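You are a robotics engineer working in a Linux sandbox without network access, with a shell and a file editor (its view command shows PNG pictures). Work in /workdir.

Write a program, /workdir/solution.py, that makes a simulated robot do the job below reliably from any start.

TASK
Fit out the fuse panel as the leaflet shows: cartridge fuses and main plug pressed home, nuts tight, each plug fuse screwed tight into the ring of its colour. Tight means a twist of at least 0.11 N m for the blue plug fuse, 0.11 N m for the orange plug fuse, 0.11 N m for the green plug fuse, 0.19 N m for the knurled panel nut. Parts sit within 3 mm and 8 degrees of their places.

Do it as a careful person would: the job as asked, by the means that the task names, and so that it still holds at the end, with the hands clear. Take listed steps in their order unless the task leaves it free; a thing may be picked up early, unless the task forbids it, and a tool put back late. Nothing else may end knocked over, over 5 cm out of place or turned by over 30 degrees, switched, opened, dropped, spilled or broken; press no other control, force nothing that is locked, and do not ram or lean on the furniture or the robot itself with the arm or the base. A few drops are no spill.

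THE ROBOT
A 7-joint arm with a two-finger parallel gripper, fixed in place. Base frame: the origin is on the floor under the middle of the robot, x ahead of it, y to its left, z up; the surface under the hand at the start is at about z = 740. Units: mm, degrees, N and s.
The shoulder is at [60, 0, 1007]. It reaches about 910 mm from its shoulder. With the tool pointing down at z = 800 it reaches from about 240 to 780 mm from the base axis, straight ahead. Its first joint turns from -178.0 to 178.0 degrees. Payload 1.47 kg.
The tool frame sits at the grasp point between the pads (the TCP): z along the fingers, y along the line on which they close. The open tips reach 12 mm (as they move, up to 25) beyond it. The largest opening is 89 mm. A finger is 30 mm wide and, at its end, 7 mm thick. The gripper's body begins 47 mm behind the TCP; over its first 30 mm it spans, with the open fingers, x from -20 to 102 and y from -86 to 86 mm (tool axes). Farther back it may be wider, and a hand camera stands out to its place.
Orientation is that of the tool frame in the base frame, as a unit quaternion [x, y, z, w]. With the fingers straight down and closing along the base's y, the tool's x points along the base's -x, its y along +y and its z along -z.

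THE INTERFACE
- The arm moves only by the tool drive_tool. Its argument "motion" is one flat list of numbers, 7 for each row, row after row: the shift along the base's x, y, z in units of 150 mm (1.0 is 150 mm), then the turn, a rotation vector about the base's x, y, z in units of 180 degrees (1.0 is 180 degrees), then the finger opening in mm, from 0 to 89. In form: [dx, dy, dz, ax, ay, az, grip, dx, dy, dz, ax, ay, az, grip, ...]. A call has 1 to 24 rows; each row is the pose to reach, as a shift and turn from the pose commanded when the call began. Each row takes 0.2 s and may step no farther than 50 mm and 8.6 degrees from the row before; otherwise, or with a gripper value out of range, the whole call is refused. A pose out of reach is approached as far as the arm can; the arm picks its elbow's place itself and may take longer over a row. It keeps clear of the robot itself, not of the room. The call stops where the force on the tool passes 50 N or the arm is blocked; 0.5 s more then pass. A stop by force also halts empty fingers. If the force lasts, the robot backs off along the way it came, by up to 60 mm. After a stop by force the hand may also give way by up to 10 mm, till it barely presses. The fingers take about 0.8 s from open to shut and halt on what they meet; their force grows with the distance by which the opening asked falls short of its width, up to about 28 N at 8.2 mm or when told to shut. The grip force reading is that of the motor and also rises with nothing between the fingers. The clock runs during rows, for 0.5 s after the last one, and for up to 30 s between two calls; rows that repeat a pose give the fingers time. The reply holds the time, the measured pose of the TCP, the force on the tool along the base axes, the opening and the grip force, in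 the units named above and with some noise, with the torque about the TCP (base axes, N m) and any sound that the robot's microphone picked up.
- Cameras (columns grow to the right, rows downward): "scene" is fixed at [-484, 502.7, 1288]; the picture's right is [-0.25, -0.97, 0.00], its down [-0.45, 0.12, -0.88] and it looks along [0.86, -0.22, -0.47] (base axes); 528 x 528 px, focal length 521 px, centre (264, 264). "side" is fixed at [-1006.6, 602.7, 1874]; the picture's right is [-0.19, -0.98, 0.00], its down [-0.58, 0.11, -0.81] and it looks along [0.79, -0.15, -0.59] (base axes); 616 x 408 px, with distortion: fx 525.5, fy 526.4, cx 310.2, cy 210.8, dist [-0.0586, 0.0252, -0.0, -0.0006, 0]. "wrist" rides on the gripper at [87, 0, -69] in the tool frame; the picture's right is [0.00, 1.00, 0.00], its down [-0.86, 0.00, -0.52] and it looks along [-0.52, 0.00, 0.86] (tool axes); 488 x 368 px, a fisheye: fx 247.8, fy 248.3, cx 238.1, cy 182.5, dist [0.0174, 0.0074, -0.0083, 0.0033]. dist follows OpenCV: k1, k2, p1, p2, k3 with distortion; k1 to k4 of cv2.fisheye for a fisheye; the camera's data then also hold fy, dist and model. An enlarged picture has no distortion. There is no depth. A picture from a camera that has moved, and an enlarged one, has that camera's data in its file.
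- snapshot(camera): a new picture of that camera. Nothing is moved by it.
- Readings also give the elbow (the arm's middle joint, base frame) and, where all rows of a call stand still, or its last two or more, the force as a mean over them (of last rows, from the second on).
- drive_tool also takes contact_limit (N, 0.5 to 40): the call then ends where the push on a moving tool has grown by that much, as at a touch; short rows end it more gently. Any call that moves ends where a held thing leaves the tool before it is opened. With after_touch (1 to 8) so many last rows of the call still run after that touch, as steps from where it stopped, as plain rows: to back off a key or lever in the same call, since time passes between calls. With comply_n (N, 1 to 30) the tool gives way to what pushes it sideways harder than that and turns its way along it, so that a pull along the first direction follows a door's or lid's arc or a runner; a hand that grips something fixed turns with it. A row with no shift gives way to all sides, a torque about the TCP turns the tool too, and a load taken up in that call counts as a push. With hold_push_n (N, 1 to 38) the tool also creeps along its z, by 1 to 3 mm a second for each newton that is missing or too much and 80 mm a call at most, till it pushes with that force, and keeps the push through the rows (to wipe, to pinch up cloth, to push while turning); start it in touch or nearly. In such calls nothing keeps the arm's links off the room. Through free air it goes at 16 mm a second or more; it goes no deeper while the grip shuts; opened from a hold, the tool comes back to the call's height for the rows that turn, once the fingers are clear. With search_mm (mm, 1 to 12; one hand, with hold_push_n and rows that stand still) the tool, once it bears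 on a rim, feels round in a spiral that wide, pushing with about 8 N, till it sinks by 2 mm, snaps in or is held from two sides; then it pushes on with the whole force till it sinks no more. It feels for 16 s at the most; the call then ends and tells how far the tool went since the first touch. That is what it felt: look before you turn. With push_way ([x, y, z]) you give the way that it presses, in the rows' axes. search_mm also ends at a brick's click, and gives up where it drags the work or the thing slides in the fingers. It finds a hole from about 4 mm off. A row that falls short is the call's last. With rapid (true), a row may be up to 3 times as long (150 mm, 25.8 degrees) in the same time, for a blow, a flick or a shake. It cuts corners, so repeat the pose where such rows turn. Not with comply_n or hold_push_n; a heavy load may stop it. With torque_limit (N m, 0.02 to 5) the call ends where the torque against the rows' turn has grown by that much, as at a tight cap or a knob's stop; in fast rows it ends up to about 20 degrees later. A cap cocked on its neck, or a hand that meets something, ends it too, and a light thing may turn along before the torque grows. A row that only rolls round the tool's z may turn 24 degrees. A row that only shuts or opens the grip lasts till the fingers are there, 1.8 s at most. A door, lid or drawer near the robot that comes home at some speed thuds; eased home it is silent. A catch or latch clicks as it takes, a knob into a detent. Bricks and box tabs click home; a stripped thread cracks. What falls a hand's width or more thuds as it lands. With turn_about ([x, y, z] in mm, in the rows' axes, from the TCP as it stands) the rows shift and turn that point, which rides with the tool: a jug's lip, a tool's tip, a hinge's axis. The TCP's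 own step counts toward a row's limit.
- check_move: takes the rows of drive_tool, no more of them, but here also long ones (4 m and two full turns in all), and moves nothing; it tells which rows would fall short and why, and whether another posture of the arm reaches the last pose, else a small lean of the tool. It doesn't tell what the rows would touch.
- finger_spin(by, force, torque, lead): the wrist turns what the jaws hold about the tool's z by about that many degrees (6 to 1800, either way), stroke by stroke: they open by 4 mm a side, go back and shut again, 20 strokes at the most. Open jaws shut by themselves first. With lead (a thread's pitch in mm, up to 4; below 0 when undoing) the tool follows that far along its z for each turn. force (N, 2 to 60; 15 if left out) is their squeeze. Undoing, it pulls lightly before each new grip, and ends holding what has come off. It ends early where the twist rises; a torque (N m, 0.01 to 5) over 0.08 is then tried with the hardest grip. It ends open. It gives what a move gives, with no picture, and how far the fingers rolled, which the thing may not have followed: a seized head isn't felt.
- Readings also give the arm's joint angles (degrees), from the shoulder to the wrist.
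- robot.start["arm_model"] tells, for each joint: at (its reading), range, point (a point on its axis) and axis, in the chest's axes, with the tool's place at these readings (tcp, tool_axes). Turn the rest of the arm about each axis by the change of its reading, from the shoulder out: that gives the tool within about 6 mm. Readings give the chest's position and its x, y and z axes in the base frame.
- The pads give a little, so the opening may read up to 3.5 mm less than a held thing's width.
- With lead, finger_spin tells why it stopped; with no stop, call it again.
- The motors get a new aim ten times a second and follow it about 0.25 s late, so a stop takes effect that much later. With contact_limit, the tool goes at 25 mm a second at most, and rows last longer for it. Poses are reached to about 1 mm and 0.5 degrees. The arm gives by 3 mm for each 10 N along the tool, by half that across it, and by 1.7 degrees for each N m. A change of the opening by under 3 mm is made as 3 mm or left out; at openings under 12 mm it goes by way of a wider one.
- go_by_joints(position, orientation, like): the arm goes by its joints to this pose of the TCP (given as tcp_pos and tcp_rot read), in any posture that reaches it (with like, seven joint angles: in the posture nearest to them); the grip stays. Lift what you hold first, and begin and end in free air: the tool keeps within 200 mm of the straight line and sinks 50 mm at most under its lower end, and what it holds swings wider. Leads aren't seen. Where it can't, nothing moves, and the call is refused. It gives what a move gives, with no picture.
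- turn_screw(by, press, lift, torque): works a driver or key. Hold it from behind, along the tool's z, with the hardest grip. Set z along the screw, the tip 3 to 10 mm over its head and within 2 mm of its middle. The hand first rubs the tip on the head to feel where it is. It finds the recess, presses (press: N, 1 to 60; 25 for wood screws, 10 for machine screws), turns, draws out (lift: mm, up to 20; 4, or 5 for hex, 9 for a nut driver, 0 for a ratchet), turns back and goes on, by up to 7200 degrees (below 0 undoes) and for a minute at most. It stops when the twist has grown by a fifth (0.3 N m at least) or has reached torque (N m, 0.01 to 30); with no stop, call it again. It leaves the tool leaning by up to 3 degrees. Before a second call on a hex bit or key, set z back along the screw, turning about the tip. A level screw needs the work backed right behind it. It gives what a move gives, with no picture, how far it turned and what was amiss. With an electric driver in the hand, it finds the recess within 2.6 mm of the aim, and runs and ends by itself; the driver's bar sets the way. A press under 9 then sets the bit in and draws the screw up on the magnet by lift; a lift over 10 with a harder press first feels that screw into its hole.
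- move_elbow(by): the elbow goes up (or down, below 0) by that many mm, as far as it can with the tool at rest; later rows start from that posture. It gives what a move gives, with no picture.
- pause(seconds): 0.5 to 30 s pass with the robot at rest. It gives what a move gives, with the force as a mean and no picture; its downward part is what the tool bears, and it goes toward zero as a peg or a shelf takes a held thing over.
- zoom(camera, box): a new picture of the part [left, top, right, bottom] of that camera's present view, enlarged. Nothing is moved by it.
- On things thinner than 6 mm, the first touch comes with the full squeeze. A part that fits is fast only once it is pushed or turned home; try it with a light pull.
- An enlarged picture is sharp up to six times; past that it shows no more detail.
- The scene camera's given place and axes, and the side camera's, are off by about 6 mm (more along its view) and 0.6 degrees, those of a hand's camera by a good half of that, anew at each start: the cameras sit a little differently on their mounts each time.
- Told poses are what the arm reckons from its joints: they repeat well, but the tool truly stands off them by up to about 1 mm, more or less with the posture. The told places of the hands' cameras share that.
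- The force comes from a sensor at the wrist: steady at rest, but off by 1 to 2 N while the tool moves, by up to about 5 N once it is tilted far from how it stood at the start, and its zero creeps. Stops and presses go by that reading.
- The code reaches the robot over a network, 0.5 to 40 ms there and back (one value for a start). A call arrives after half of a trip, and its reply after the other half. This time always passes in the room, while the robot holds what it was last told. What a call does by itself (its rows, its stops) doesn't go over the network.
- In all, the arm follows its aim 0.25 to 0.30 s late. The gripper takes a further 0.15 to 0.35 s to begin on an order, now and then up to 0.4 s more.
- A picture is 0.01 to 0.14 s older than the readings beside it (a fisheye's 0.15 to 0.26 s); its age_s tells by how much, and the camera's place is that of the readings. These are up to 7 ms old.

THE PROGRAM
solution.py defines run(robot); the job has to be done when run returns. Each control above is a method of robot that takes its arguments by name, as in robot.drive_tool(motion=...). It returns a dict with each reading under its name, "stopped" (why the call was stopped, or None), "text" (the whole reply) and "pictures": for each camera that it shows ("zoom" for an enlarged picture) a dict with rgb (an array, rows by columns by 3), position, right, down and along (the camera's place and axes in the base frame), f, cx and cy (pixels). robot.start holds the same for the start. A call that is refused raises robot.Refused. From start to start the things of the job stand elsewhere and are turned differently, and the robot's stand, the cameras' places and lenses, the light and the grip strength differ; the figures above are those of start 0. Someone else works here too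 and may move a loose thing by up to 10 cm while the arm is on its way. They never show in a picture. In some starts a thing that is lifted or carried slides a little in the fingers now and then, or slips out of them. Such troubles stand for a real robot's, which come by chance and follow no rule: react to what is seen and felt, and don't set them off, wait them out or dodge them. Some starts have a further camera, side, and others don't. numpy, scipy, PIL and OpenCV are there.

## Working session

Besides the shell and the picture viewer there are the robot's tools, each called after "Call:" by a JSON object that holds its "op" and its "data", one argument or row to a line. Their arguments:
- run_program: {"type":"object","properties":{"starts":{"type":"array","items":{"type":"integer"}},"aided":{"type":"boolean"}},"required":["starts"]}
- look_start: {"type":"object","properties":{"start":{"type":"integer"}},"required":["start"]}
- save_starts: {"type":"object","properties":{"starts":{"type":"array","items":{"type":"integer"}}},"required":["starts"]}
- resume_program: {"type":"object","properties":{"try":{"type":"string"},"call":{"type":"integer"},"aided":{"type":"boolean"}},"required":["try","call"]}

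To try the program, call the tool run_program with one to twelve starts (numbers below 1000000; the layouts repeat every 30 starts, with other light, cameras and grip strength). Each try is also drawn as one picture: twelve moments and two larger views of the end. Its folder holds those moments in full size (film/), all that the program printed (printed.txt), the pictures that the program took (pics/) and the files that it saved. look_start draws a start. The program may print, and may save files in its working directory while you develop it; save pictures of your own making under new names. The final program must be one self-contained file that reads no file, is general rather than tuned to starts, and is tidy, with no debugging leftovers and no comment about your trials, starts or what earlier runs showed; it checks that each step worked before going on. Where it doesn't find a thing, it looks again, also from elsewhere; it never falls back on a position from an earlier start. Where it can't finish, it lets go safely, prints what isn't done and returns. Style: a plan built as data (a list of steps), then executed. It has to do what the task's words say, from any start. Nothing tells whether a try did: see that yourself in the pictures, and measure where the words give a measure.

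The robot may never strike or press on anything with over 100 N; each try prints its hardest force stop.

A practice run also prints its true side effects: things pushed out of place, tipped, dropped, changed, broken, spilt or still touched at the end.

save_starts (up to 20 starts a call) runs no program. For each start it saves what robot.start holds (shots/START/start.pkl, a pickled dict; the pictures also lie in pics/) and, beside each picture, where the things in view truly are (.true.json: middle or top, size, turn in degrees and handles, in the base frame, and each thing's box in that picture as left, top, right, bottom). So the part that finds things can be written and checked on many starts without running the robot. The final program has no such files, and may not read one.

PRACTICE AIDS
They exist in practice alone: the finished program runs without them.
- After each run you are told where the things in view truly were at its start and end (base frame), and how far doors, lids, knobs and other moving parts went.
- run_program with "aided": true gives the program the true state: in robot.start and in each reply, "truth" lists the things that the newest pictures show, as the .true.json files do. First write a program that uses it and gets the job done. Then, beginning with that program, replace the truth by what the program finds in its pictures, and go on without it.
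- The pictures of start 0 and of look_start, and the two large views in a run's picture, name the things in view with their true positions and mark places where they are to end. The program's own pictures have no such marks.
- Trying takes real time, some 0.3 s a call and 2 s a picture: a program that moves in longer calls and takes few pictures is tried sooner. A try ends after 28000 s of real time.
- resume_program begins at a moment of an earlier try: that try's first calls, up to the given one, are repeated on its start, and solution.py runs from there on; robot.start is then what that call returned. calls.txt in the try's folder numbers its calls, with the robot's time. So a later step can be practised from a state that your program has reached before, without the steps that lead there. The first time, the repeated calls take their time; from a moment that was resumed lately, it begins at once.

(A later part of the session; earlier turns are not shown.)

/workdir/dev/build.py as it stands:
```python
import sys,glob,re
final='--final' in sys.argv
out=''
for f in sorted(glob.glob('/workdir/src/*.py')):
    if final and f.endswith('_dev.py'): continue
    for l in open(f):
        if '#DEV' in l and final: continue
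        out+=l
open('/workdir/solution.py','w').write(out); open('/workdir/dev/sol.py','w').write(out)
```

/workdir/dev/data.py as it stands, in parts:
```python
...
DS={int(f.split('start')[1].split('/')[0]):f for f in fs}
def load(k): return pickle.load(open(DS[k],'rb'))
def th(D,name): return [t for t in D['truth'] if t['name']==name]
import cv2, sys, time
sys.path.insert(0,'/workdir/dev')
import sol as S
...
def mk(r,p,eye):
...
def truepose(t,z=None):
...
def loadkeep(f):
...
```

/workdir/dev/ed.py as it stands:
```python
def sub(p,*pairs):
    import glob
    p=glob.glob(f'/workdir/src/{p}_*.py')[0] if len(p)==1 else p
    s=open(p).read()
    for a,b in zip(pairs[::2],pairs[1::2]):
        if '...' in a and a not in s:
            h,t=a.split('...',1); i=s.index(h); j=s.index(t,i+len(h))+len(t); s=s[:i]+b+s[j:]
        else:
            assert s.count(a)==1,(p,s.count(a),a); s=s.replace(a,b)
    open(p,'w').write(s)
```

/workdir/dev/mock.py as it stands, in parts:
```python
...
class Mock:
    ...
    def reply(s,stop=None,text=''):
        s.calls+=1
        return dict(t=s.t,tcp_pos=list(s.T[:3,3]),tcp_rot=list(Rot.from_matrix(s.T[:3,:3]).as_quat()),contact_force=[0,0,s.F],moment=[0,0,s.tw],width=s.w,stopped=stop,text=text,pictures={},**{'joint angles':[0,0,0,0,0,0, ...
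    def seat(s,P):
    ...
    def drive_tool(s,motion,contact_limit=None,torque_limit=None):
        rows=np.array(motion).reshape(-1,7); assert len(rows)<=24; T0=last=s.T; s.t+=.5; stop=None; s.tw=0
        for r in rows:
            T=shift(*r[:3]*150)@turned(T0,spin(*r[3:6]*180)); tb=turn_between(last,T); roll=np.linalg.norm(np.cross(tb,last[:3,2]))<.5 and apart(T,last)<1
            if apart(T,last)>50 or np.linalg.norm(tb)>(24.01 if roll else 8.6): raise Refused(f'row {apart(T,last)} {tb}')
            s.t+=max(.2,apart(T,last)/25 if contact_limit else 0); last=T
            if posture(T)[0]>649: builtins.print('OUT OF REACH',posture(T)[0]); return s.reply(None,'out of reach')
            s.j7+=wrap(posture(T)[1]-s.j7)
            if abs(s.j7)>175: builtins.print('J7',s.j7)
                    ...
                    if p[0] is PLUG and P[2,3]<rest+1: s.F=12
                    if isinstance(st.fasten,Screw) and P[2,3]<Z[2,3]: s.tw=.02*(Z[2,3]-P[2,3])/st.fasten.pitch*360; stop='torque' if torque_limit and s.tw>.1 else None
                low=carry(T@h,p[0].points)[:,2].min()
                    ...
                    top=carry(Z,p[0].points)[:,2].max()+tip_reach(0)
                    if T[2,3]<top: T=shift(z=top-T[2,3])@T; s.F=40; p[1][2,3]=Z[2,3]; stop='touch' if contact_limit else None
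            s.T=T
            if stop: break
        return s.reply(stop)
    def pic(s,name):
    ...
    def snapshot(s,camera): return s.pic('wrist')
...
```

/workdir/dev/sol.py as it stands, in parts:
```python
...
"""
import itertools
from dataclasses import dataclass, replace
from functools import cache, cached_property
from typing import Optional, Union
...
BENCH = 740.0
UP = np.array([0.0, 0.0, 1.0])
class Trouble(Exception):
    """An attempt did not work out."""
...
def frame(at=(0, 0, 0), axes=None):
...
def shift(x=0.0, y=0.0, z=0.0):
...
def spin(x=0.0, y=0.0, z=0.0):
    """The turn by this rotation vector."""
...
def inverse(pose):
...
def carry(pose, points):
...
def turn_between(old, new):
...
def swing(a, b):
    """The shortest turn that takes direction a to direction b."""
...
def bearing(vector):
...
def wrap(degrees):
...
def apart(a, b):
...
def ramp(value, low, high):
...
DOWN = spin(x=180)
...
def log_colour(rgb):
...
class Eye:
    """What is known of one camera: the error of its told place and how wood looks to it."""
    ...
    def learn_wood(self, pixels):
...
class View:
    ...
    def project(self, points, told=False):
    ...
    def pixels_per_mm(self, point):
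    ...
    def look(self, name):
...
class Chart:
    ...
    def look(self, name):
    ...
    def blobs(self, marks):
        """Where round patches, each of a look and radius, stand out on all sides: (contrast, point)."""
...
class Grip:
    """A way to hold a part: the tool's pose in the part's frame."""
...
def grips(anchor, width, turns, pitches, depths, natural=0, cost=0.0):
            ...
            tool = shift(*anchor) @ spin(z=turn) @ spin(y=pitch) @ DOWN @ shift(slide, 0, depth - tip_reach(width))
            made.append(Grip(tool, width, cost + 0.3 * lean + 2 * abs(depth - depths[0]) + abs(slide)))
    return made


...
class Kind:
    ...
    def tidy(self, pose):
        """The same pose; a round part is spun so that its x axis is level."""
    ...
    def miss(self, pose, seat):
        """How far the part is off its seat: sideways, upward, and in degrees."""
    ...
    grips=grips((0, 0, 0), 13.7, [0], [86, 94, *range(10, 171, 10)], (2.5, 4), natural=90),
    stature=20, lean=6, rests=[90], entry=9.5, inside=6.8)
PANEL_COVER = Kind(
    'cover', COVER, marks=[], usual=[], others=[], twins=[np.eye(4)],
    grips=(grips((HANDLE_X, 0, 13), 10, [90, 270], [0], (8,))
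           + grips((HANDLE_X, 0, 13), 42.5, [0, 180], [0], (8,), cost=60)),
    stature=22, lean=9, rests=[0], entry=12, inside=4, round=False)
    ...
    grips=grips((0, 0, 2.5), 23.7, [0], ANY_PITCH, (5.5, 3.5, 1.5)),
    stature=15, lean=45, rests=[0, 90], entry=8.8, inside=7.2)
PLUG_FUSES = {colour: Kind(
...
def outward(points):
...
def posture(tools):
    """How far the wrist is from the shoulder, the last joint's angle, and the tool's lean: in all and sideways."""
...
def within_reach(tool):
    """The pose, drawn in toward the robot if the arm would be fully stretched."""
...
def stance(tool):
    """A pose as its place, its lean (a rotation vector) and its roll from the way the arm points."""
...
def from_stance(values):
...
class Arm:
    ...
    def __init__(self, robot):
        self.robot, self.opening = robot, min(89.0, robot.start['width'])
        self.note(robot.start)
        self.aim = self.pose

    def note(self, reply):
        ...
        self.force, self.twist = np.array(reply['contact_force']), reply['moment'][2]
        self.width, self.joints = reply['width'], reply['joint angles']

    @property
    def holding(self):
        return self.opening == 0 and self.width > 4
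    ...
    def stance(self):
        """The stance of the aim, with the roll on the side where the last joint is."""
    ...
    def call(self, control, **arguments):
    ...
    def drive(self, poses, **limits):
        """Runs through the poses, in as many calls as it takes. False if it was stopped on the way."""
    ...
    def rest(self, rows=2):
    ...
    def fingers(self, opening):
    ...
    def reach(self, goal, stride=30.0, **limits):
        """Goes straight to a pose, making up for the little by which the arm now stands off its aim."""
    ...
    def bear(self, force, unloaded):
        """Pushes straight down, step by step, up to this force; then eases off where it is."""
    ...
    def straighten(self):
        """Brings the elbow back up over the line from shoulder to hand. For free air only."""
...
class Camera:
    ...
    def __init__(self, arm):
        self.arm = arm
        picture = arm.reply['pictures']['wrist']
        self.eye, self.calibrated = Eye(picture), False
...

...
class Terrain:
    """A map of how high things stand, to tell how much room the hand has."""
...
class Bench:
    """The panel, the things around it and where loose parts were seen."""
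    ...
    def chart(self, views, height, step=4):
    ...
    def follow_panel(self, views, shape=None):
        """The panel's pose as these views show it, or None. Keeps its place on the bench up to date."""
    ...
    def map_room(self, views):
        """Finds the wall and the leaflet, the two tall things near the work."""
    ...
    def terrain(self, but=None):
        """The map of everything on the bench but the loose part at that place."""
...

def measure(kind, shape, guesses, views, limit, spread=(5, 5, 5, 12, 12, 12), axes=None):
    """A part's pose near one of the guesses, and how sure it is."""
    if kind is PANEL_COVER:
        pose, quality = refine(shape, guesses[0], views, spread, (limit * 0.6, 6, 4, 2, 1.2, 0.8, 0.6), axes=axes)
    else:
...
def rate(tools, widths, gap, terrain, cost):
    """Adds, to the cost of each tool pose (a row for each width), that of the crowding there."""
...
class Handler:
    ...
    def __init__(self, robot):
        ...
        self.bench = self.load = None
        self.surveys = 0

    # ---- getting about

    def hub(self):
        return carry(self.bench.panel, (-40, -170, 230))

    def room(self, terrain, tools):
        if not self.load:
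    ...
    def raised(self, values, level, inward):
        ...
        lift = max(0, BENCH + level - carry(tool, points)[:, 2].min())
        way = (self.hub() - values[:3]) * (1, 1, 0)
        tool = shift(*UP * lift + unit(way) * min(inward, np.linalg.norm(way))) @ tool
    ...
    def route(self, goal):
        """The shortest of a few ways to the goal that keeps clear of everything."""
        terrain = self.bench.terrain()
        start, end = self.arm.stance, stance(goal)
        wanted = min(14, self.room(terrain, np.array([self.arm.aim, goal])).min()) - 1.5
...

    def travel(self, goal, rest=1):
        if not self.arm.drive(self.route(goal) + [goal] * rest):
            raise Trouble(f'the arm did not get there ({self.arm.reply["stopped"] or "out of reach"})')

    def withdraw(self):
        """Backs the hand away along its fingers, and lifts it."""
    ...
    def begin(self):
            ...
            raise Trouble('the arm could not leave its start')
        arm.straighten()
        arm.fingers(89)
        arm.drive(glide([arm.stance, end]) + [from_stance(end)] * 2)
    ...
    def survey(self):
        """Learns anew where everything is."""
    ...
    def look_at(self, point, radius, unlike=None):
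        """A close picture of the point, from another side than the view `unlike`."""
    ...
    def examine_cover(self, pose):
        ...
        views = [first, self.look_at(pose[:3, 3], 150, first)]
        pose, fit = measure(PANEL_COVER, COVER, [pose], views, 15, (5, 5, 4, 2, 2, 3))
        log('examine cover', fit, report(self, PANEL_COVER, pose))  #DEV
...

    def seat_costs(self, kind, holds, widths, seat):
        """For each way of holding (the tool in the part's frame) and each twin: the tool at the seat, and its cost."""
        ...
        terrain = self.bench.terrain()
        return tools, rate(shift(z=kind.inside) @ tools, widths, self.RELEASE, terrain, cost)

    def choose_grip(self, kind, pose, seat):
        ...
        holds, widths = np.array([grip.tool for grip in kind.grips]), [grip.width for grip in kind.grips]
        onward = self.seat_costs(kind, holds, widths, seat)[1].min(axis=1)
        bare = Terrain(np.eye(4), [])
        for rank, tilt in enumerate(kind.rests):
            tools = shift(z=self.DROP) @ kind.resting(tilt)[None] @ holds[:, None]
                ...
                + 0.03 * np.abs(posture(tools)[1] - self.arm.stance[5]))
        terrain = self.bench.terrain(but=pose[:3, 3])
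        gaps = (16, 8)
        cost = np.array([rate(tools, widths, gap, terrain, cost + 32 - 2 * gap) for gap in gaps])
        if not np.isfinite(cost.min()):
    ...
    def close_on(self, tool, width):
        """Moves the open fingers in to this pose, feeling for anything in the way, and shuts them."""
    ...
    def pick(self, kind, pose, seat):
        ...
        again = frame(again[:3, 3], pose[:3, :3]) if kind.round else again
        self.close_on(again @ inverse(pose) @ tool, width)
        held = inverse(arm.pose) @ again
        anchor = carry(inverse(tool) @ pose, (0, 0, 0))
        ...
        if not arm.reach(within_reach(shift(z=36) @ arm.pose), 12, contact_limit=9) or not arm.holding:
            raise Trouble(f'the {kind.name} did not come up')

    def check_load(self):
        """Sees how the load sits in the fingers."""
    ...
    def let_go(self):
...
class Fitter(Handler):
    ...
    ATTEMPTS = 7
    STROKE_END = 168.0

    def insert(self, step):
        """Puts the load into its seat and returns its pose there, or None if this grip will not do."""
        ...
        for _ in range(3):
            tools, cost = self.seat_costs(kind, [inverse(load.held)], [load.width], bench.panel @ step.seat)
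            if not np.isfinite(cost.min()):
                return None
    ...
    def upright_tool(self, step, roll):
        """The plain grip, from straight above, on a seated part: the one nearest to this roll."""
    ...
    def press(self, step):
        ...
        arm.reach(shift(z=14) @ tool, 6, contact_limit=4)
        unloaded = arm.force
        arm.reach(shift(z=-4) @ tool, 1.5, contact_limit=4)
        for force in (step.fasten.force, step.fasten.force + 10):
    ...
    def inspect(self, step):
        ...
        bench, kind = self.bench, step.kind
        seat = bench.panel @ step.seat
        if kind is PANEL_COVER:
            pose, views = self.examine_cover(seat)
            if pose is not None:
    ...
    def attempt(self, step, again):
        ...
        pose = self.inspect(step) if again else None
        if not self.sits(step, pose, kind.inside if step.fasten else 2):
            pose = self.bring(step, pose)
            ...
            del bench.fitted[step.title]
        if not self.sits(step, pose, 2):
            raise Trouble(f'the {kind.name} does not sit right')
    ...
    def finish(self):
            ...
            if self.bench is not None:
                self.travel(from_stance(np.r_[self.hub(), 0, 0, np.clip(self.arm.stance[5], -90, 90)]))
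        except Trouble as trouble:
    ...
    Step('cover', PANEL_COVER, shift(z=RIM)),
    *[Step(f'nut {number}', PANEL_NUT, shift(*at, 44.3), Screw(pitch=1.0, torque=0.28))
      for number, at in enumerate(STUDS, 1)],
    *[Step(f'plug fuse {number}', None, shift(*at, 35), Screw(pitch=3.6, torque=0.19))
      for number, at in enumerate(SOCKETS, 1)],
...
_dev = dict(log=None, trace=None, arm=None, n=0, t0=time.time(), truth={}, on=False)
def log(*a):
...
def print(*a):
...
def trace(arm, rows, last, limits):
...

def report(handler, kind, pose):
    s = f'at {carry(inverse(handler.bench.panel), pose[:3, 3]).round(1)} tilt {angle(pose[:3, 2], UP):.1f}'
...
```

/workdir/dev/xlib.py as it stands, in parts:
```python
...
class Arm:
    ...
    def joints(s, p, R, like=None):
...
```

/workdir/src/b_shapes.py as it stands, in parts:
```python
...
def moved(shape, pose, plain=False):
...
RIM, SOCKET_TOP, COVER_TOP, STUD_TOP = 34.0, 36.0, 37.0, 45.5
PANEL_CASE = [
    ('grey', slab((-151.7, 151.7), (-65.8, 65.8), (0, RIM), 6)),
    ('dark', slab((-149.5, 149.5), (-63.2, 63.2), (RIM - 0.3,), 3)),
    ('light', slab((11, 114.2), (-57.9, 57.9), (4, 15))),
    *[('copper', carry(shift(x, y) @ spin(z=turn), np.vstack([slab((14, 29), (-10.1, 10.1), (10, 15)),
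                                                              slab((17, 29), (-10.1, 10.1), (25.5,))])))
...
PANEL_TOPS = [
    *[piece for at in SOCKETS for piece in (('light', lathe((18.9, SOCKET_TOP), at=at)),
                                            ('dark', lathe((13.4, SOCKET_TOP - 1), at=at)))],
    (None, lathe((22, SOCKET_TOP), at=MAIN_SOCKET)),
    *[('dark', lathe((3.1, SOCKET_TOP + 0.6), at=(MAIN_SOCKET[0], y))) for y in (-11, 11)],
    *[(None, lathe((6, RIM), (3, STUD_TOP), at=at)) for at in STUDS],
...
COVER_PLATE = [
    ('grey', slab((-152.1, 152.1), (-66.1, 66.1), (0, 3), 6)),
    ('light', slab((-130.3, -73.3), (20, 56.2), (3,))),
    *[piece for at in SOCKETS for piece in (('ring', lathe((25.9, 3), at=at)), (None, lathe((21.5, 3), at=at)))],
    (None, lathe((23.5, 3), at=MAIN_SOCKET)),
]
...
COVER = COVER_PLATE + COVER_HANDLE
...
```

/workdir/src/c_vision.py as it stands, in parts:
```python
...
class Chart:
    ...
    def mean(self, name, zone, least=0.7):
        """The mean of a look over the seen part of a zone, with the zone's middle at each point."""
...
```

View /workdir/pics/t.png

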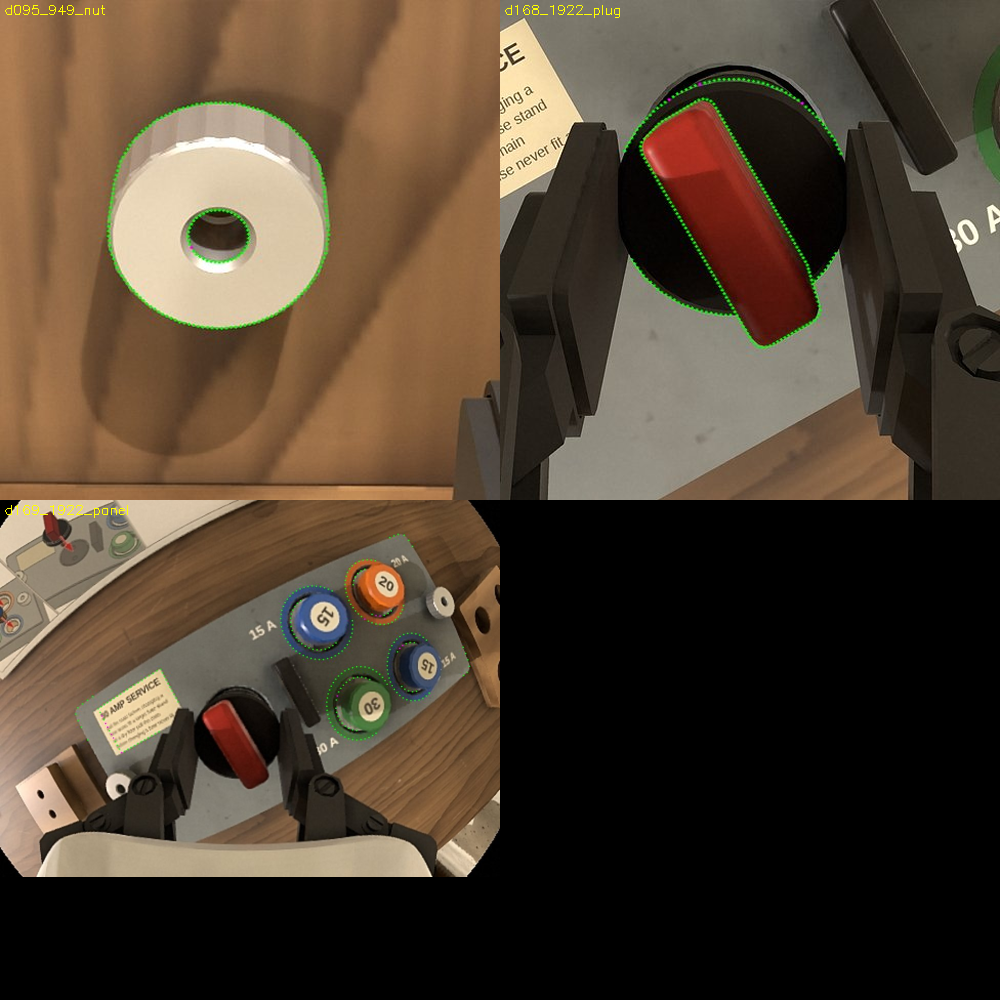

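```bash
cd /workdir; cat > /tmp/e1.py <<'E'
import sys; sys.path.insert(0,'/workdir/dev')
from ed import sub
sub('e',
"""        self.robot, self.opening = robot, min(89.0, robot.start['width'])
""","""        self.robot, self.opening, self.snaps = robot, min(89.0, robot.start['width']), 0
""",
"""        self.width, self.joints = reply['width'], reply['joint angles']
""","""        self.width, self.joints = reply['width'], reply['joint angles']
        self.snaps += 'snap' in reply['text'].partition('heard:')[2].partition('\\n')[0]
""",
"""    def straighten(self):...self.aim = self.pose


class Camera""",
'''    def mean_twist(self, readings=5):
        twists = []
        for _ in range(readings):
            self.rest(1)
            twists.append(self.twist)
        return np.mean(twists)

    @property
    def askew(self):
        """How far the first joint points past the wrist."""
        return abs(wrap(self.joints[0] - bearing(outward(carry(self.pose, (0, 0, -247))))))

    def raise_elbow(self):
        if self.askew > 25:
            self.note(self.call('move_elbow', by=300))
            self.aim = self.pose
            trace(self, [], self.aim, 'elbow')  #DEV

    def unwind(self):
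        """Takes the plain posture, with the elbow over the line from shoulder to hand. For free air only."""
        like = [bearing(outward(self.aim[:3, 3])), 0, 0, 110, 0, 80, stance(self.aim)[5]]
        log('unwind', self.joints)  #DEV
        with suppress(Trouble):
            self.note(self.call('go_by_joints', position=self.aim[:3, 3].tolist(), like=[float(v) for v in like],
                                orientation=Rotation.from_matrix(self.aim[:3, :3]).as_quat().tolist()))
            self.aim = self.pose
            trace(self, [], self.aim, 'unwind')  #DEV


class Camera''')
sub('a',"import itertools\n","import itertools\nfrom contextlib import suppress\n")
sub('d',"""            made.append(Grip(tool, width, cost + 0.3 * lean + 2 * abs(depth - depths[0]) + abs(slide)))""",
"""            oddness = 8 * (lean > 5) + 0.3 * lean + 2 * abs(depth - depths[0]) + abs(slide)
            made.append(Grip(tool, width, cost + oddness))""",
"entry=9.5, inside=6.8","entry=9.5, inside=7.3","entry=8.8, inside=7.2","entry=8.8, inside=7.4")
sub('g',
"""        self.surveys = 0
""","""        self.surveys, self.bad_grips = 0, []
""",
"""    def hub(self):
        return carry(self.bench.panel, (-40, -170, 230))
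""",'''    def hub(self):
        """The hand's pose high over the front of the work, with free air all round."""
        return from_stance(np.r_[carry(self.bench.panel, (-40, -170, 230)), 0, 0, np.clip(self.arm.stance[5], -90, 90)])
''',
"way = (self.hub() - values[:3]) * (1, 1, 0)","way = (self.hub()[:3, 3] - values[:3]) * (1, 1, 0)",
"""    def travel(self, goal, rest=1):
        if not""","""    def travel(self, goal, rest=1):
        self.arm.raise_elbow()
        if self.arm.askew > 65 and self.arm.drive(self.route(self.hub())):
            self.arm.unwind()
        if not""",
"""        arm.straighten()
""","""        if max(abs(arm.joints[2]), abs(arm.joints[4]) - 20) > 35:
            arm.unwind()
""",
"""        pose, fit = measure(PANEL_COVER, COVER, [pose], views, 15, (5, 5, 4, 2, 2, 3))""",
"""        pose, fit = measure(PANEL_COVER, COVER, [pose], views, 15, (5, 5, 4, 2, 2, 3))""",
"def seat_costs(self, kind, holds, widths, seat):","def seat_costs(self, kind, holds, widths, seat, terrain):",
"""        terrain = self.bench.terrain()
        return tools, rate(shift(z=kind.inside)""","""        return tools, rate(shift(z=kind.inside)""",
"""        onward = self.seat_costs(kind, holds, widths, seat)[1].min(axis=1)
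        bare = Terrain(np.eye(4), [])
""","""        terrain, bare = self.bench.terrain(but=pose[:3, 3]), Terrain(np.eye(4), [])
        onward = self.seat_costs(kind, holds, widths, seat, terrain)[1].min(axis=1)
""",
"""        terrain = self.bench.terrain(but=pose[:3, 3])
        gaps = (16, 8)
""","""        for tool in self.bad_grips:
            if apart(tool, pose) < 45:
                cost += 50 * ramp(np.sum(tools[..., :3, :3] * tool[:3, :3], axis=(-2, -1)), 2.2, 3)
        gaps = (16, 8)
""",
"""        self.close_on(again @ inverse(pose) @ tool, width)
""","""        self.bad_grips.append(tool)
        self.close_on(again @ inverse(pose) @ tool, width)
""",
"""            raise Trouble(f'the {kind.name} did not come up')
""","""            raise Trouble(f'the {kind.name} did not come up')
        self.bad_grips.pop()
""",
"""def measure(kind, shape, guesses, views, limit, spread=(5, 5, 5, 12, 12, 12), axes=None):
    \"\"\"A part's pose near one of the guesses, and how sure it is.\"\"\"
""","""def measure(kind, shape, guesses, views, limit, spread=(5, 5, 5, 12, 12, 12), axes=None):
    \"\"\"A part's pose near one of the guesses, and how sure it is.\"\"\"
    keep_measure(kind, shape, guesses, views, limit, spread, axes)  #DEV
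""")
sub('h',
"""            tools, cost = self.seat_costs(kind, [inverse(load.held)], [load.width], bench.panel @ step.seat)
""","""            seat = bench.panel @ step.seat
            tools, cost = self.seat_costs(kind, [inverse(load.held)], [load.width], seat, bench.terrain())
""",
"""        unloaded = arm.force
        arm.reach(shift(z=-4) @ tool, 1.5, contact_limit=4)...def ring_colour""",
'''        unloaded, snaps = arm.force, arm.snaps
        arm.reach(shift(z=-4) @ tool, 1.5, contact_limit=4)
        for force in (step.fasten.force, step.fasten.force + 10):
            height = arm.bear(force, unloaded)[2, 3] - tool[2, 3]
            log('  pressed', force, 'height', height, 'snaps', arm.snaps - snaps)  #DEV
            if arm.snaps > snaps:
                break
        self.withdraw()
        if not -3.5 < height < (3.5 if arm.snaps > snaps else 2.2):
            raise Trouble(f'the {step.kind.name} is not pressed home')

    def turn(self, held, degrees, stride, pitch=0.0, **limits):
        """Turns the gripped part clockwise about its own axis; returns how far the hand went."""
        arm, before, joint = self.arm, self.arm.pose, self.arm.joints[6]
        count = max(1, int(np.ceil(abs(degrees) / stride)))
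        arm.drive([arm.aim @ held @ shift(z=-pitch * turn / 360) @ spin(z=-turn) @ inverse(held)
                   for turn in np.arange(1, count + 1) * degrees / count], **limits)
        rolled = arm.joints[6] - joint
        return rolled + wrap(-turn_between(before, arm.pose)[2] - rolled)

    def regrip(self, held, centred, width, readings):
        """Takes a new, square hold, with the wrist turned back. Returns the twist read with the fingers open."""
        arm = self.arm
        arm.fingers(width + self.RELEASE)
        if held is not centred:
            part = arm.pose @ held
            arm.reach(frame(part[:3, 3], (swing(part[:3, 2], UP) @ arm.pose @ DOWN)[:3, :3]) @ inverse(centred), 2)
        self.turn(centred, -30 * ((arm.joints[6] + self.STROKE_END + 2) // 30), 24)
        zero = arm.mean_twist(readings)
        arm.fingers(0)
        if not -3.5 < arm.width - width < 2.5:
            raise Trouble('the part is no longer between the fingers')
        return zero

    def tighten(self, held, torque, zero):
        """Turns on in small steps while the part resists. True once it has borne more than the torque."""
        twists = []
        while len(twists) < 6 or (len(twists) < 34 and max(twists) > 0.08):
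            self.turn(held, 3, 3)
            twists.append(self.arm.twist - zero)
            log('    twist', twists[-1], self.arm.joints[6], self.arm.force, self.arm.pose[2, 3])  #DEV
            if sum(twists[-3:]) / 3 > torque + 0.06:
                return True
        # The pads slip over the corners of the head before that: judge by the peaks.
        return np.mean(sorted(twists)[-3:]) > torque + 0.03

    def screw(self, step, pose):
        """Turns a part down its thread, stroke by stroke, until it is tight."""
        arm, kind, thread = self.arm, step.kind, step.fasten
        seat = self.bench.panel @ step.seat
        tool, width = self.upright_tool(step, -self.STROKE_END)
        held = centred = shift(z=(inverse(tool) @ seat)[2, 3]) @ DOWN
        left = pose[2, 3] - seat[2, 3]
        if self.load and posture(arm.pose)[2] < 7 and apart(self.load.held, centred) < 3:
            held, self.load = self.load.held, None
        else:
            if self.load:
                self.let_go()
            tool = shift(z=left) @ tool
            arm.fingers(width + self.RELEASE)
            self.travel(within_reach(shift(z=35) @ tool), rest=0)
            self.close_on(tool, width)
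        for _ in range(20):
            room, free = self.STROKE_END - arm.joints[6], (left - 1.5) / thread.pitch * 360
            degrees, stride = (min(room, free), 18 if held is centred else 8) if free > 20 else (room, 7)
            went = self.turn(held, degrees, stride, thread.pitch, torque_limit=0.1)
            left -= went * thread.pitch / 360
            log('  stroke', went, 'left', left, 'z', arm.pose[2, 3], arm.force, 'twist', arm.twist, arm.width, arm.reply['grasp_force'], arm.reply['stopped'])  #DEV
            snug = bool(arm.reply['stopped']) or arm.twist > 0.14
            if left < -3.5 or not (snug or went > degrees - 20):
                break
            if snug or degrees > room - 30:
                zero, held = self.regrip(held, centred, width, 6 if snug else 1), centred
            if snug and self.tighten(held, thread.torque, zero):
                self.let_go()
                return
        raise Trouble(f'the {kind.name} does not get tight')

    def inspect(self, step):
        """The pose of the part on or near the step's seat, or None. It is measured against the panel."""
        bench, kind = self.bench, step.kind
        seat = bench.panel @ step.seat
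        if kind is PANEL_COVER:
            pose, views = self.examine_cover(seat)
            if pose is None:
                return None
            panel = bench.follow_panel(views, PANEL_CASE[:1] + moved(COVER_PLATE[:1], step.seat, True) + PANEL_TOPS)
        else:
            shown = [(look, points) for look, points in kind.shape
                     if seat[2, 3] < BENCH + RIM or carry(seat, points)[:, 2].max() > BENCH + COVER_TOP + 3]
            first = self.look_at(seat[:3, 3] + 8 * UP, kind.radius + 18)
            views = [first, self.look_at(seat[:3, 3] + 8 * UP, kind.radius + 18, first)]
            wide = self.camera.snapshot()
            wide.cover.append(carry(shift(z=3) @ seat, kind.points))
            panel = bench.follow_panel([wide])
            pose, quality = measure(kind, shown, [bench.panel @ step.seat], views, 9, (3, 3, 4, 6, 6, 6))
            log('inspect', quality, report(self, kind, pose))  #DEV
            if quality < 0.4:
                return None
        return kind.tidy(pose if panel is None else bench.panel @ inverse(panel) @ pose)

    def sits(self, step, pose, highest):
        if pose is None:
            return False
        aside, above, askew = step.kind.miss(pose, self.bench.panel @ step.seat)
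        log('  sits', aside, above, askew)  #DEV
        return aside < 2.5 and -3 < above < highest and askew < (2 if step.kind is PANEL_COVER else 7)

    def ring_colour''',
"kind.inside if step.fasten else 2):","kind.inside if step.fasten else self.HOME):",
"if not self.sits(step, pose, 2):","if not self.sits(step, pose, self.HOME):",
"""    STROKE_END = 168.0
""","""    STROKE_END = 168.0  # the last joint's angle at the end of a stroke
    HOME = 2.5  # how far above its seat a fitted part may be measured
""",
"self.travel(from_stance(np.r_[self.hub(), 0, 0, np.clip(self.arm.stance[5], -90, 90)]))","self.travel(self.hub())",
"torque=0.28","torque=0.19","pitch=3.6, torque=0.19","pitch=3.6, torque=0.11")
sub('z',"def report(",'''def keep_measure(kind, shape, guesses, views, limit, spread, axes):
    if not _dev['on']: return
    vs = [({**v.picture, 'rgb': cv2.imencode('.png', v.picture['rgb'])[1]}, v.cover) for v in views]
    pickle.dump(dict(kind=kind.name, shape=shape, guesses=guesses, views=vs, limit=limit, spread=spread, axes=axes, fix=views[0].eye.fix, wood=views[0].eye.wood, truth=_dev['truth']), open(f'm{_dev["n"] + 1:03d}.pkl', 'wb'))


def report(''')
sub('/workdir/dev/mock.py',"**{'joint angles':[0,0,0,0,0,0,s.j7]})","grasp_force=0,**{'joint angles':[bearing(outward(carry(s.T,(0,0,-247)))),0,0,0,0,0,s.j7]})",
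"s.tw=.02*(Z[2,3]-P[2,3])/st.fasten.pitch*360;","s.tw=.02*(Z[2,3]-P[2,3])/st.fasten.pitch*360+.3*(len(rows)==1 and Z[2,3]-P[2,3]>.01);",
"p[1][2,3]=Z[2,3]; stop=","p[1][2,3]=Z[2,3]; txt='heard: snap'; stop=","T0=last=s.T;","T0=last=s.T; txt='';","return s.reply(stop)","return s.reply(stop,txt)")
E
python3 /tmp/e1.py; python3 dev/build.py; grep -n "heard" runs/011_start*/trace.txt | sed 's/.*\(heard[^]]*\).*/\1/' | sort | uniq -c; cat dev/data.py; df -h /workdir | tail -1; du -sh runs/011_start11
```

```text
     10 heard: snap'
import pickle,glob,numpy as np
from scipy.spatial.transform import Rotation as Rot
fs=sorted(glob.glob('/workdir/runs/009*/data.pkl')+glob.glob('/workdir/runs/010*/data.pkl'),key=lambda f:int(f.split('start')[1].split('/')[0]))
DS={int(f.split('start')[1].split('/')[0]):f for f in fs}
def load(k): return pickle.load(open(DS[k],'rb'))
def th(D,name): return [t for t in D['truth'] if t['name']==name]
import cv2, sys, time
sys.path.insert(0,'/workdir/dev')
import sol as S
from tile import tile
np.set_printoptions(precision=2,suppress=True,linewidth=200)
def toolof(r): return S.frame(r['tcp_pos'],Rot.from_quat(r['tcp_rot']).as_matrix())
def mk(r,p,eye):
    T=toolof(r); return S.View(p,eye,[S.carry(T,s) for s in S.finger_solids(r['width'])+[S.PALM]])
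def truepose(t,z=None):
    c=np.array(t['centre'],float)
    if z is not None: c[2]=z
    return S.shift(*c)@S.spin(z=t.get('yaw',0))
def overlay(view,shape,pose,z=2,stacked=False,reach=1.,im=None,crop=None):
    if im is None: im=cv2.resize(view.picture['rgb'][:,:,::-1],None,fx=z,fy=z,interpolation=cv2.INTER_CUBIC)
    im=np.ascontiguousarray(im)
    m=S.edge_marks(view,S.ordered(shape,pose,view,stacked),pose,reach)
    P=view.project(S.carry(pose,m[:,:3]))
    for u,w in zip((P+.5)*z-.5,m[:,7]): cv2.circle(im,(int(u[0]*16),int(u[1]*16)),14,(0,255,0) if w>.2 else (255,0,255),-1,cv2.LINE_AA,4)
    cs,_=cv2.findContours(cv2.resize((1-view.seen()).astype(np.uint8),None,fx=z,fy=z,interpolation=cv2.INTER_NEAREST),cv2.RETR_LIST,cv2.CHAIN_APPROX_NONE); cv2.drawContours(im,cs,-1,(255,255,0),1)
    return im
import json
def loadpic(f):
    p=json.load(open(f.replace('.png','.json'))); p['rgb']=cv2.imread(f)[:,:,::-1].copy(); return p
def loadkeep(f):
    K=pickle.load(open(f,'rb')); eye=S.Eye(K['views'][0][0]); eye.fix=K['fix']; eye.wood=K['wood']
    return [S.View(p,eye,c) for p,c in K['views']],K
/dev/vda        252G  2.2G   80G   3% /
121M	runs/011_start11
```

```bash
cd /workdir/dev; cat t1.py | head -40; cat > t2.py <<'E'
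from data import *
from sol import *
cal=pickle.load(open('cal.pkl','rb'))
ims=[]
for k in (6,9):
    D=load(k); t=th(D,'main plug')[0]; print(k,t)
    eye=Eye(D['start']['pictures']['wrist']); eye.fix=cal[k][0]
    eye.learn_wood(np.vstack([v[2]['rgb'].reshape(-1,3) for v in D['views'][:3]]))
    for v in D['views'][:3]:
        V=mk(v[1],v[2],eye); u=V.project(np.array(t['centre'])).round().astype(int)
        if not (0<u[0]<488 and 0<u[1]<368): continue
        def crop(im): 
            return cv2.resize(np.pad(im,((40,40),(40,40),(0,0)))[u[1]:u[1]+80,u[0]:u[0]+80],None,fx=3,fy=3,interpolation=cv2.INTER_CUBIC)
        row=[crop(V.picture['rgb'][:,:,::-1])]+[crop(np.repeat((V.look(n)*255).astype(np.uint8)[...,None],3,2)) for n in ('black','red','dark','foreign')]
        ims.append(np.hstack(row))
cv2.imwrite('/workdir/pics/t.png',np.vstack(ims))
E
python3 t2.py; ls ../runs/011_start6/k*
```

```text
from data import *
from sol import *
import re
for k in (0,7,11):
    f=sorted(glob.glob(f'/workdir/runs/011_start{k}/pics/*wrist.png'))[1]; p=loadpic(f); eye=Eye(p); V=View(p,eye); P=truepose(th(load(k),'fuse panel')[0],740)
    b=Bench(P); C=b.chart([V],30); sh=standing_on('wood',[q for q in PANEL if q[0]!='dark'],18)
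    print(k,[ (h,round(float(best_match([C],sh,[h])[0]),2)) for h in (-6,-3,0,3,6,90,180)])
ims=[]
for k in (6,11):
    d=f'/workdir/runs/011_start{k}/'; zs=sorted(glob.glob(d+'pics/*zoom.png'),key=lambda f:int(f.split('/')[-1].split('_')[0]))
    cams=np.array([json.load(open(f.replace('.png','.json')))['position'] for f in zs])
    for f in sorted(glob.glob(d+'k*insert.pkl')):
        (V,),K=loadkeep(f); title,pose,T=K['more']
        if 'nut' not in title: continue
        i=np.argmin(np.linalg.norm(cams-V.told[:3,3],axis=1)); Z=View(loadpic(zs[i]),V.eye,V.cover[:-1])
        exp=T@shift(0,0,22)@DOWN if abs(T[2,2])>.995 else frame(carry(T,(0,0,22)))
        t0=time.time(); q,ql=recognise(NUT,[exp],[Z],12,(2,.7,1,1.5,4,2),T)
        print(k,title,round(ql,2),(inverse(T)@q)[:3,3],'old',(inverse(T)@pose)[:3,3],round(angle(q[:3,2],UP),1),round(time.time()-t0,2)); ims.append(cv2.resize(overlay(Z,NUT,q,1,True,.7),(300,300)))
while len(ims)%5: ims.append(ims[0]*0)
cv2.imwrite('/workdir/pics/t.png',np.vstack([np.hstack(ims[i:i+5]) for i in range(0,len(ims),5)]))
6 {'name': 'main plug', 'centre': [464.0, 508.0, 758.0], 'size': [43.0, 43.0, 44.0], 'yaw': 71.0, 'tilt': 125, 'foot_top_z': [727.0, 788.0]}
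9 {'name': 'main plug', 'centre': [190.0, 715.0, 758.0], 'size': [43.0, 43.0, 44.0], 'yaw': -93.0, 'tilt': 125, 'foot_top_z': [727.0, 788.0]}
../runs/011_start6/k002_survey.pkl
../runs/011_start6/k008_insert.pkl
../runs/011_start6/k016_insert.pkl
../runs/011_start6/k022_insert.pkl
../runs/011_start6/k029_survey.pkl
../runs/011_start6/k038_insert.pkl
../runs/011_start6/k041_insert.pkl
../runs/011_start6/k045_insert.pkl
../runs/011_start6/k047_survey.pkl
../runs/011_start6/k051_survey.pkl
../runs/011_start6/k061_survey.pkl
../runs/011_start6/k067_survey.pkl
../runs/011_start6/k077_survey.pkl
```

View /workdir/pics/t.png

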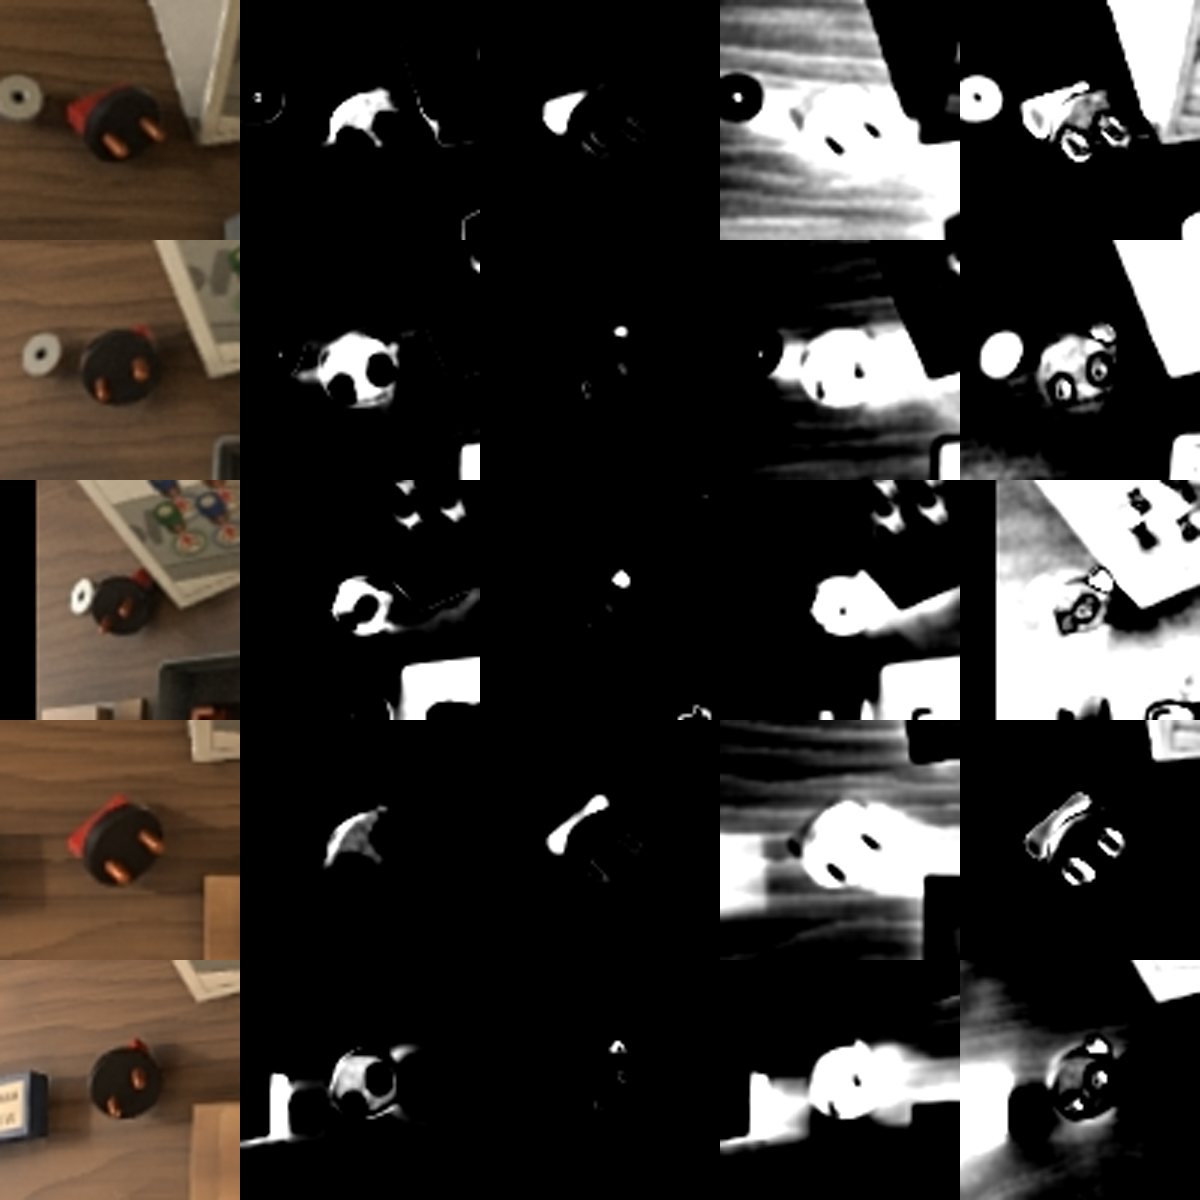

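```bash
cd /workdir/dev; cat > t2.py <<'E'
from data import *
from sol import *
cal=pickle.load(open('cal.pkl','rb'))
for k in DS:
    D=load(k); t=th(D,'main plug')[0]
    eye=Eye(D['start']['pictures']['wrist']); eye.fix=cal[k][0]
    eye.learn_wood(np.vstack([v[2]['rgb'].reshape(-1,3) for v in D['views'][:3]]))
    out=[]
    for v in D['views'][:3]:
        V=mk(v[1],v[2],eye); u=V.project(np.array(t['centre'])).round().astype(int)
        if not (20<u[0]<468 and 20<u[1]<348): continue
        c=log_colour(V.smooth)-eye.wood; r,g,b=np.moveaxis(c,2,0); U,W,L=r-g,b-g,c.mean(2)
        yy,xx=np.indices(L.shape); d=np.hypot(xx-u[0],yy-u[1])/V.pixels_per_mm(np.array(t['centre']))
        m=(d<17)&(U<0.1); s=(d>30)&(d<55); s&=L<np.percentile(L[s],10)
        if m.sum()>5: out.append(f'disc l {np.percentile(L[m],[20,80]).round(2)} vu {np.percentile((W-U)[m],[20,80]).round(2)} sh {np.median(L[s]):.2f} {np.median((W-U)[s]):.2f}')
    print(k,t['tilt'],np.exp(eye.wood).round()-6,' | '.join(out))
E
python3 t2.py
```

```text
0 0 [90. 66. 42.] disc l [-0.66 -0.44] vu [0.31 0.49] sh -0.08 0.13 | disc l [-1.07 -0.89] vu [0.23 0.35] sh 0.03 0.11
1 0 [89. 63. 40.] disc l [-1.54 -1.23] vu [0.2  0.32] sh -0.56 -0.15 | disc l [-1.31 -0.93] vu [0.27 0.4 ] sh -0.38 -0.02
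2 0 [74. 51. 31.] disc l [-1.44 -1.11] vu [0.21 0.3 ] sh -0.64 -0.28 | disc l [-1.19 -0.99] vu [0.23 0.32] sh -0.35 -0.11 | disc l [-1.08 -0.61] vu [0.22 0.45] sh -0.34 -0.02
4 0 [100.  71.  45.] disc l [-1.02 -0.92] vu [0.24 0.36] sh -0.44 -0.11 | disc l [-0.46 -0.33] vu [0.23 0.48] sh -0.46 -0.06
6 125 [91. 66. 41.] disc l [-1.25 -0.86] vu [0.14 0.31] sh -0.82 -0.18 | disc l [-0.97 -0.77] vu [0.18 0.36] sh -0.50 -0.06 | disc l [-0.94 -0.73] vu [0.14 0.35] sh -0.30 0.11
7 0 [92. 63. 40.] disc l [-0.72 -0.64] vu [0.15 0.36] sh -0.92 0.20 | disc l [-1.27 -0.62] vu [0.3  0.37] sh -1.24 0.30 | disc l [-1.11 -0.95] vu [0.18 0.26] sh -0.44 0.03
8 0 [88. 61. 38.] disc l [-0.78 -0.53] vu [0.28 0.46] sh -0.38 0.02 | disc l [-1.62 -0.87] vu [0.27 0.35] sh -1.46 0.27
9 125 [107.  75.  48.] disc l [-1.17 -0.9 ] vu [0.08 0.22] sh -0.45 -0.09 | disc l [-1.09 -0.92] vu [0.11 0.26] sh -0.65 0.05
10 0 [108.  78.  51.] disc l [-1.56 -1.25] vu [0.09 0.22] sh -0.54 -0.22 | disc l [-1.3  -0.97] vu [0.2  0.36] sh -0.39 -0.10
11 0 [99. 71. 46.] disc l [-1.11 -0.99] vu [0.23 0.31] sh -0.62 -0.15 | disc l [-1.42 -0.7 ] vu [0.18 0.47] sh -0.40 -0.01 | disc l [-1.27 -0.69] vu [0.18 0.35] sh -0.38 0.15
12 0 [84. 62. 42.] disc l [-1.02 -0.89] vu [0.28 0.43] sh -0.47 -0.07 | disc l [-0.38 -0.25] vu [0.32 0.53] sh -0.48 -0.02
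13 0 [103.  78.  52.] disc l [-0.61 -0.56] vu [0.32 0.47] sh -0.20 0.13 | disc l [-0.95 -0.87] vu [0.31 0.44] sh -0.22 0.14
14 0 [76. 59. 40.] disc l [-0.68 -0.55] vu [0.32 0.44] sh -0.18 0.04 | disc l [-0.49 -0.41] vu [0.39 0.43] sh -1.36 0.36 | disc l [-1.03 -0.85] vu [0.2  0.42] sh -0.22 0.15
15 0 [91. 65. 41.] disc l [-0.87 -0.17] vu [0.24 0.42] sh -0.06 0.21 | disc l [-1.81 -0.91] vu [0.33 0.45] sh -1.55 0.34
16 0 [91. 66. 41.] disc l [-1.06 -0.32] vu [0.29 0.5 ] sh -0.05 0.15 | disc l [-0.52 -0.3 ] vu [0.32 0.61] sh -0.09 0.17
17 0 [93. 66. 41.] disc l [-0.86 -0.72] vu [0.27 0.36] sh -0.95 0.24 | disc l [-0.37 -0.31] vu [0.31 0.51] sh -0.64 0.36 | disc l [-1.25 -0.89] vu [0.12 0.34] sh -0.46 0.12
```

```bash
cd /workdir/dev; python3 - <<'E'
from ed import sub
sub('c',"'black': lambda u, v, l: ramp(v - u, 0.12, 0.28) * ramp(l, -0.05, -0.4),","'black': lambda u, v, l: ramp(v - u - l / 4, 0.2, 0.36) * ramp(l, -0.05, -0.4),",
"    'shine':","    'ruddy': lambda u, v, l: ramp(u, 0.12, 0.25) * ramp(v + u, -0.1, 0.05),\n    'shine':")
sub('d',"marks=[[('red', 19), ('black', 22)], [('black', 20)]]","marks=[[('ruddy', 21), ('black', 21), ('black', 19)]]")
E
python3 build.py; cat > t2.py <<'E'
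from data import *
from sol import *
cal=pickle.load(open('cal.pkl','rb'))
def rep(tag,b,views,c):
    C=b.chart(views,.7*44+5,2.5); o=[]
    for marks in ([('red', 19), ('black', 22)],[('ruddy', 21), ('black', 21)],[('ruddy', 22), ('black', 21), ('black', 19)],[('black',20)]):
        bl=sorted(C.blobs(marks),key=lambda x:-x[0])
        good=[(x,np.hypot(*(p-c)[:2])) for x,p in bl if np.hypot(*(p-c)[:2])<25]; bad=[(x,carry(inverse(b.panel),p)) for x,p in bl if np.hypot(*(p-c)[:2])>=25]
        o.append((f'{good[0][0]:.2f}@{good[0][1]:2.0f}' if good else '   --  ')+(f' /{bad[0][0]:.2f}{bad[0][1][:2].round().astype(int)}' if bad else ' /--').ljust(18))
    print(tag,' | '.join(o))
for k in DS:
    D=load(k); t=th(D,'main plug')[0]
    eye=Eye(D['start']['pictures']['wrist']); eye.fix=cal[k][0]
    eye.learn_wood(np.vstack([v[2]['rgb'].reshape(-1,3) for v in D['views'][:3]]))
    views=[mk(v[1],v[2],eye) for v in D['views'][:3]]; b=Bench(truepose(th(D,'fuse panel')[0],740)); b.map_room(views)
    for v in views: v.cover+=b.screens
    rep(f'{k:2d} {t["tilt"]:3d}',b,views,np.array(t['centre']))
for k in (6,11):
  for f in sorted(glob.glob(f'../runs/011_start{k}/k*survey.pkl'))[::3]:
    views,K=loadkeep(f); rep(f'{k} {f[-14:-11]}',Bench(K['panel']),views,np.array(th(load(k),'main plug')[0]['centre']))
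E
python3 t2.py
```

```text
 0   0 0.33@ 9 /--               | 0.36@12 /0.09[-133   35]  | 0.32@14 /0.12[-130  -40]  |    --   /0.48[127 -45]   
 1   0 0.32@11 /--               | 0.32@13 /0.11[-128  -38]  | 0.28@14 /0.13[-130  -40]  |    --   /0.49[-50   0]   
 2   0 0.30@ 8 /--               | 0.30@ 9 /0.11[-128   38]  | 0.26@12 /0.14[-130  -40]  | 0.21@20 /0.51[-48   0]   
 4   0 0.31@ 7 /--               | 0.31@ 5 /0.12[-128  -37]  | 0.26@11 /0.15[-130  -40]  | 0.23@18 /0.48[130 -42]   
 6 125 0.13@17 /--               | 0.21@ 8 /0.10[-130  -38]  | 0.26@ 8 /0.12[-130  -40]  | 0.47@10 /0.50[128 -40]   
 7   0 0.24@13 /--               | 0.28@13 /0.08[-127  -38]  | 0.26@15 /0.11[-45   2]    | 0.25@22 /0.50[-45   2]   
 8   0 0.24@21 /0.07[-133  -40]  | 0.21@22 /0.11[-130  -40]  |    --   /0.23[-270 -235]  | 0.16@19 /0.50[  -8 -167] 
 9 125 0.15@ 4 /--               | 0.24@ 3 /0.10[-125  -38]  | 0.28@ 3 /0.13[-130  -38]  | 0.40@10 /0.51[127 -40]   
10   0 0.29@12 /--               | 0.30@14 /0.10[-128  -38]  | 0.26@15 /0.12[-130  -40]  |    --   /0.49[ -63 -268] 
11   0 0.35@ 3 /--               | 0.33@ 7 /0.11[-127   38]  | 0.25@ 7 /0.13[-130   40]  | 0.19@ 8 /0.46[128 -42]   
12   0 0.32@ 4 /--               | 0.32@ 4 /0.11[-125  -38]  | 0.26@ 5 /0.13[-128  -40]  | 0.20@ 5 /0.43[ -13 -170] 
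13   0 0.36@ 6 /--               | 0.36@ 6 /0.10[-130   35]  | 0.30@ 8 /0.11[-133   35]  |    --   /0.48[-45   2]   
14   0 0.22@10 /--               | 0.23@12 /0.11[-125  -38]  | 0.22@17 /0.13[-130  -40]  | 0.20@23 /0.43[130 -38]   
15   0 0.34@ 4 /0.08[-130   38]  | 0.34@ 4 /0.11[-128   38]  | 0.29@13 /0.13[-130   38]  |    --   /0.55[-45   2]   
16   0 0.33@ 6 /--               | 0.33@ 6 /0.09[-130   35]  | 0.28@ 9 /0.11[-45  -2]    | 0.28@16 /0.51[-45  -2]   
17   0 0.25@10 /--               | 0.23@10 /0.10[-128   38]  | 0.18@12 /0.12[-128   40]  |    --   /0.56[   7 -150] 
6 002 0.11@17 /--               | 0.16@16 /0.10[-125  -40]  | 0.21@11 /0.12[-128  -42]  | 0.48@13 /0.47[-92  45]   
6 051 0.11@15 /0.09[-185  105]  | 0.16@14 /0.08[85 30]      | 0.22@ 9 /0.16[-50   0]    | 0.49@12 /0.88[-50   0]   
6 077 0.12@18 /--               | 0.17@15 /0.08[88 28]      | 0.23@12 /0.15[-50   0]    | 0.49@12 /0.86[-50   0]   
11 002 0.31@ 5 /--               | 0.29@ 5 /0.11[-128  -40]  | 0.23@ 9 /0.13[-130  -40]  | 0.18@16 /0.46[130 -48]   
11 032 0.31@ 5 /--               | 0.29@ 5 /--               | 0.23@ 9 /0.22[-98  -3]    | 0.19@16 /0.52[-130   45] 
11 062 0.31@ 7 /--               | 0.30@ 7 /0.08[90 40]      | 0.23@11 /0.15[-48   2]    | 0.18@16 /0.82[-48   2]   
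11 097 0.29@ 9 /--               | 0.28@10 /0.08[87 27]      | 0.21@12 /0.15[-47   2]    | 0.17@17 /0.86[-47   2]   
```

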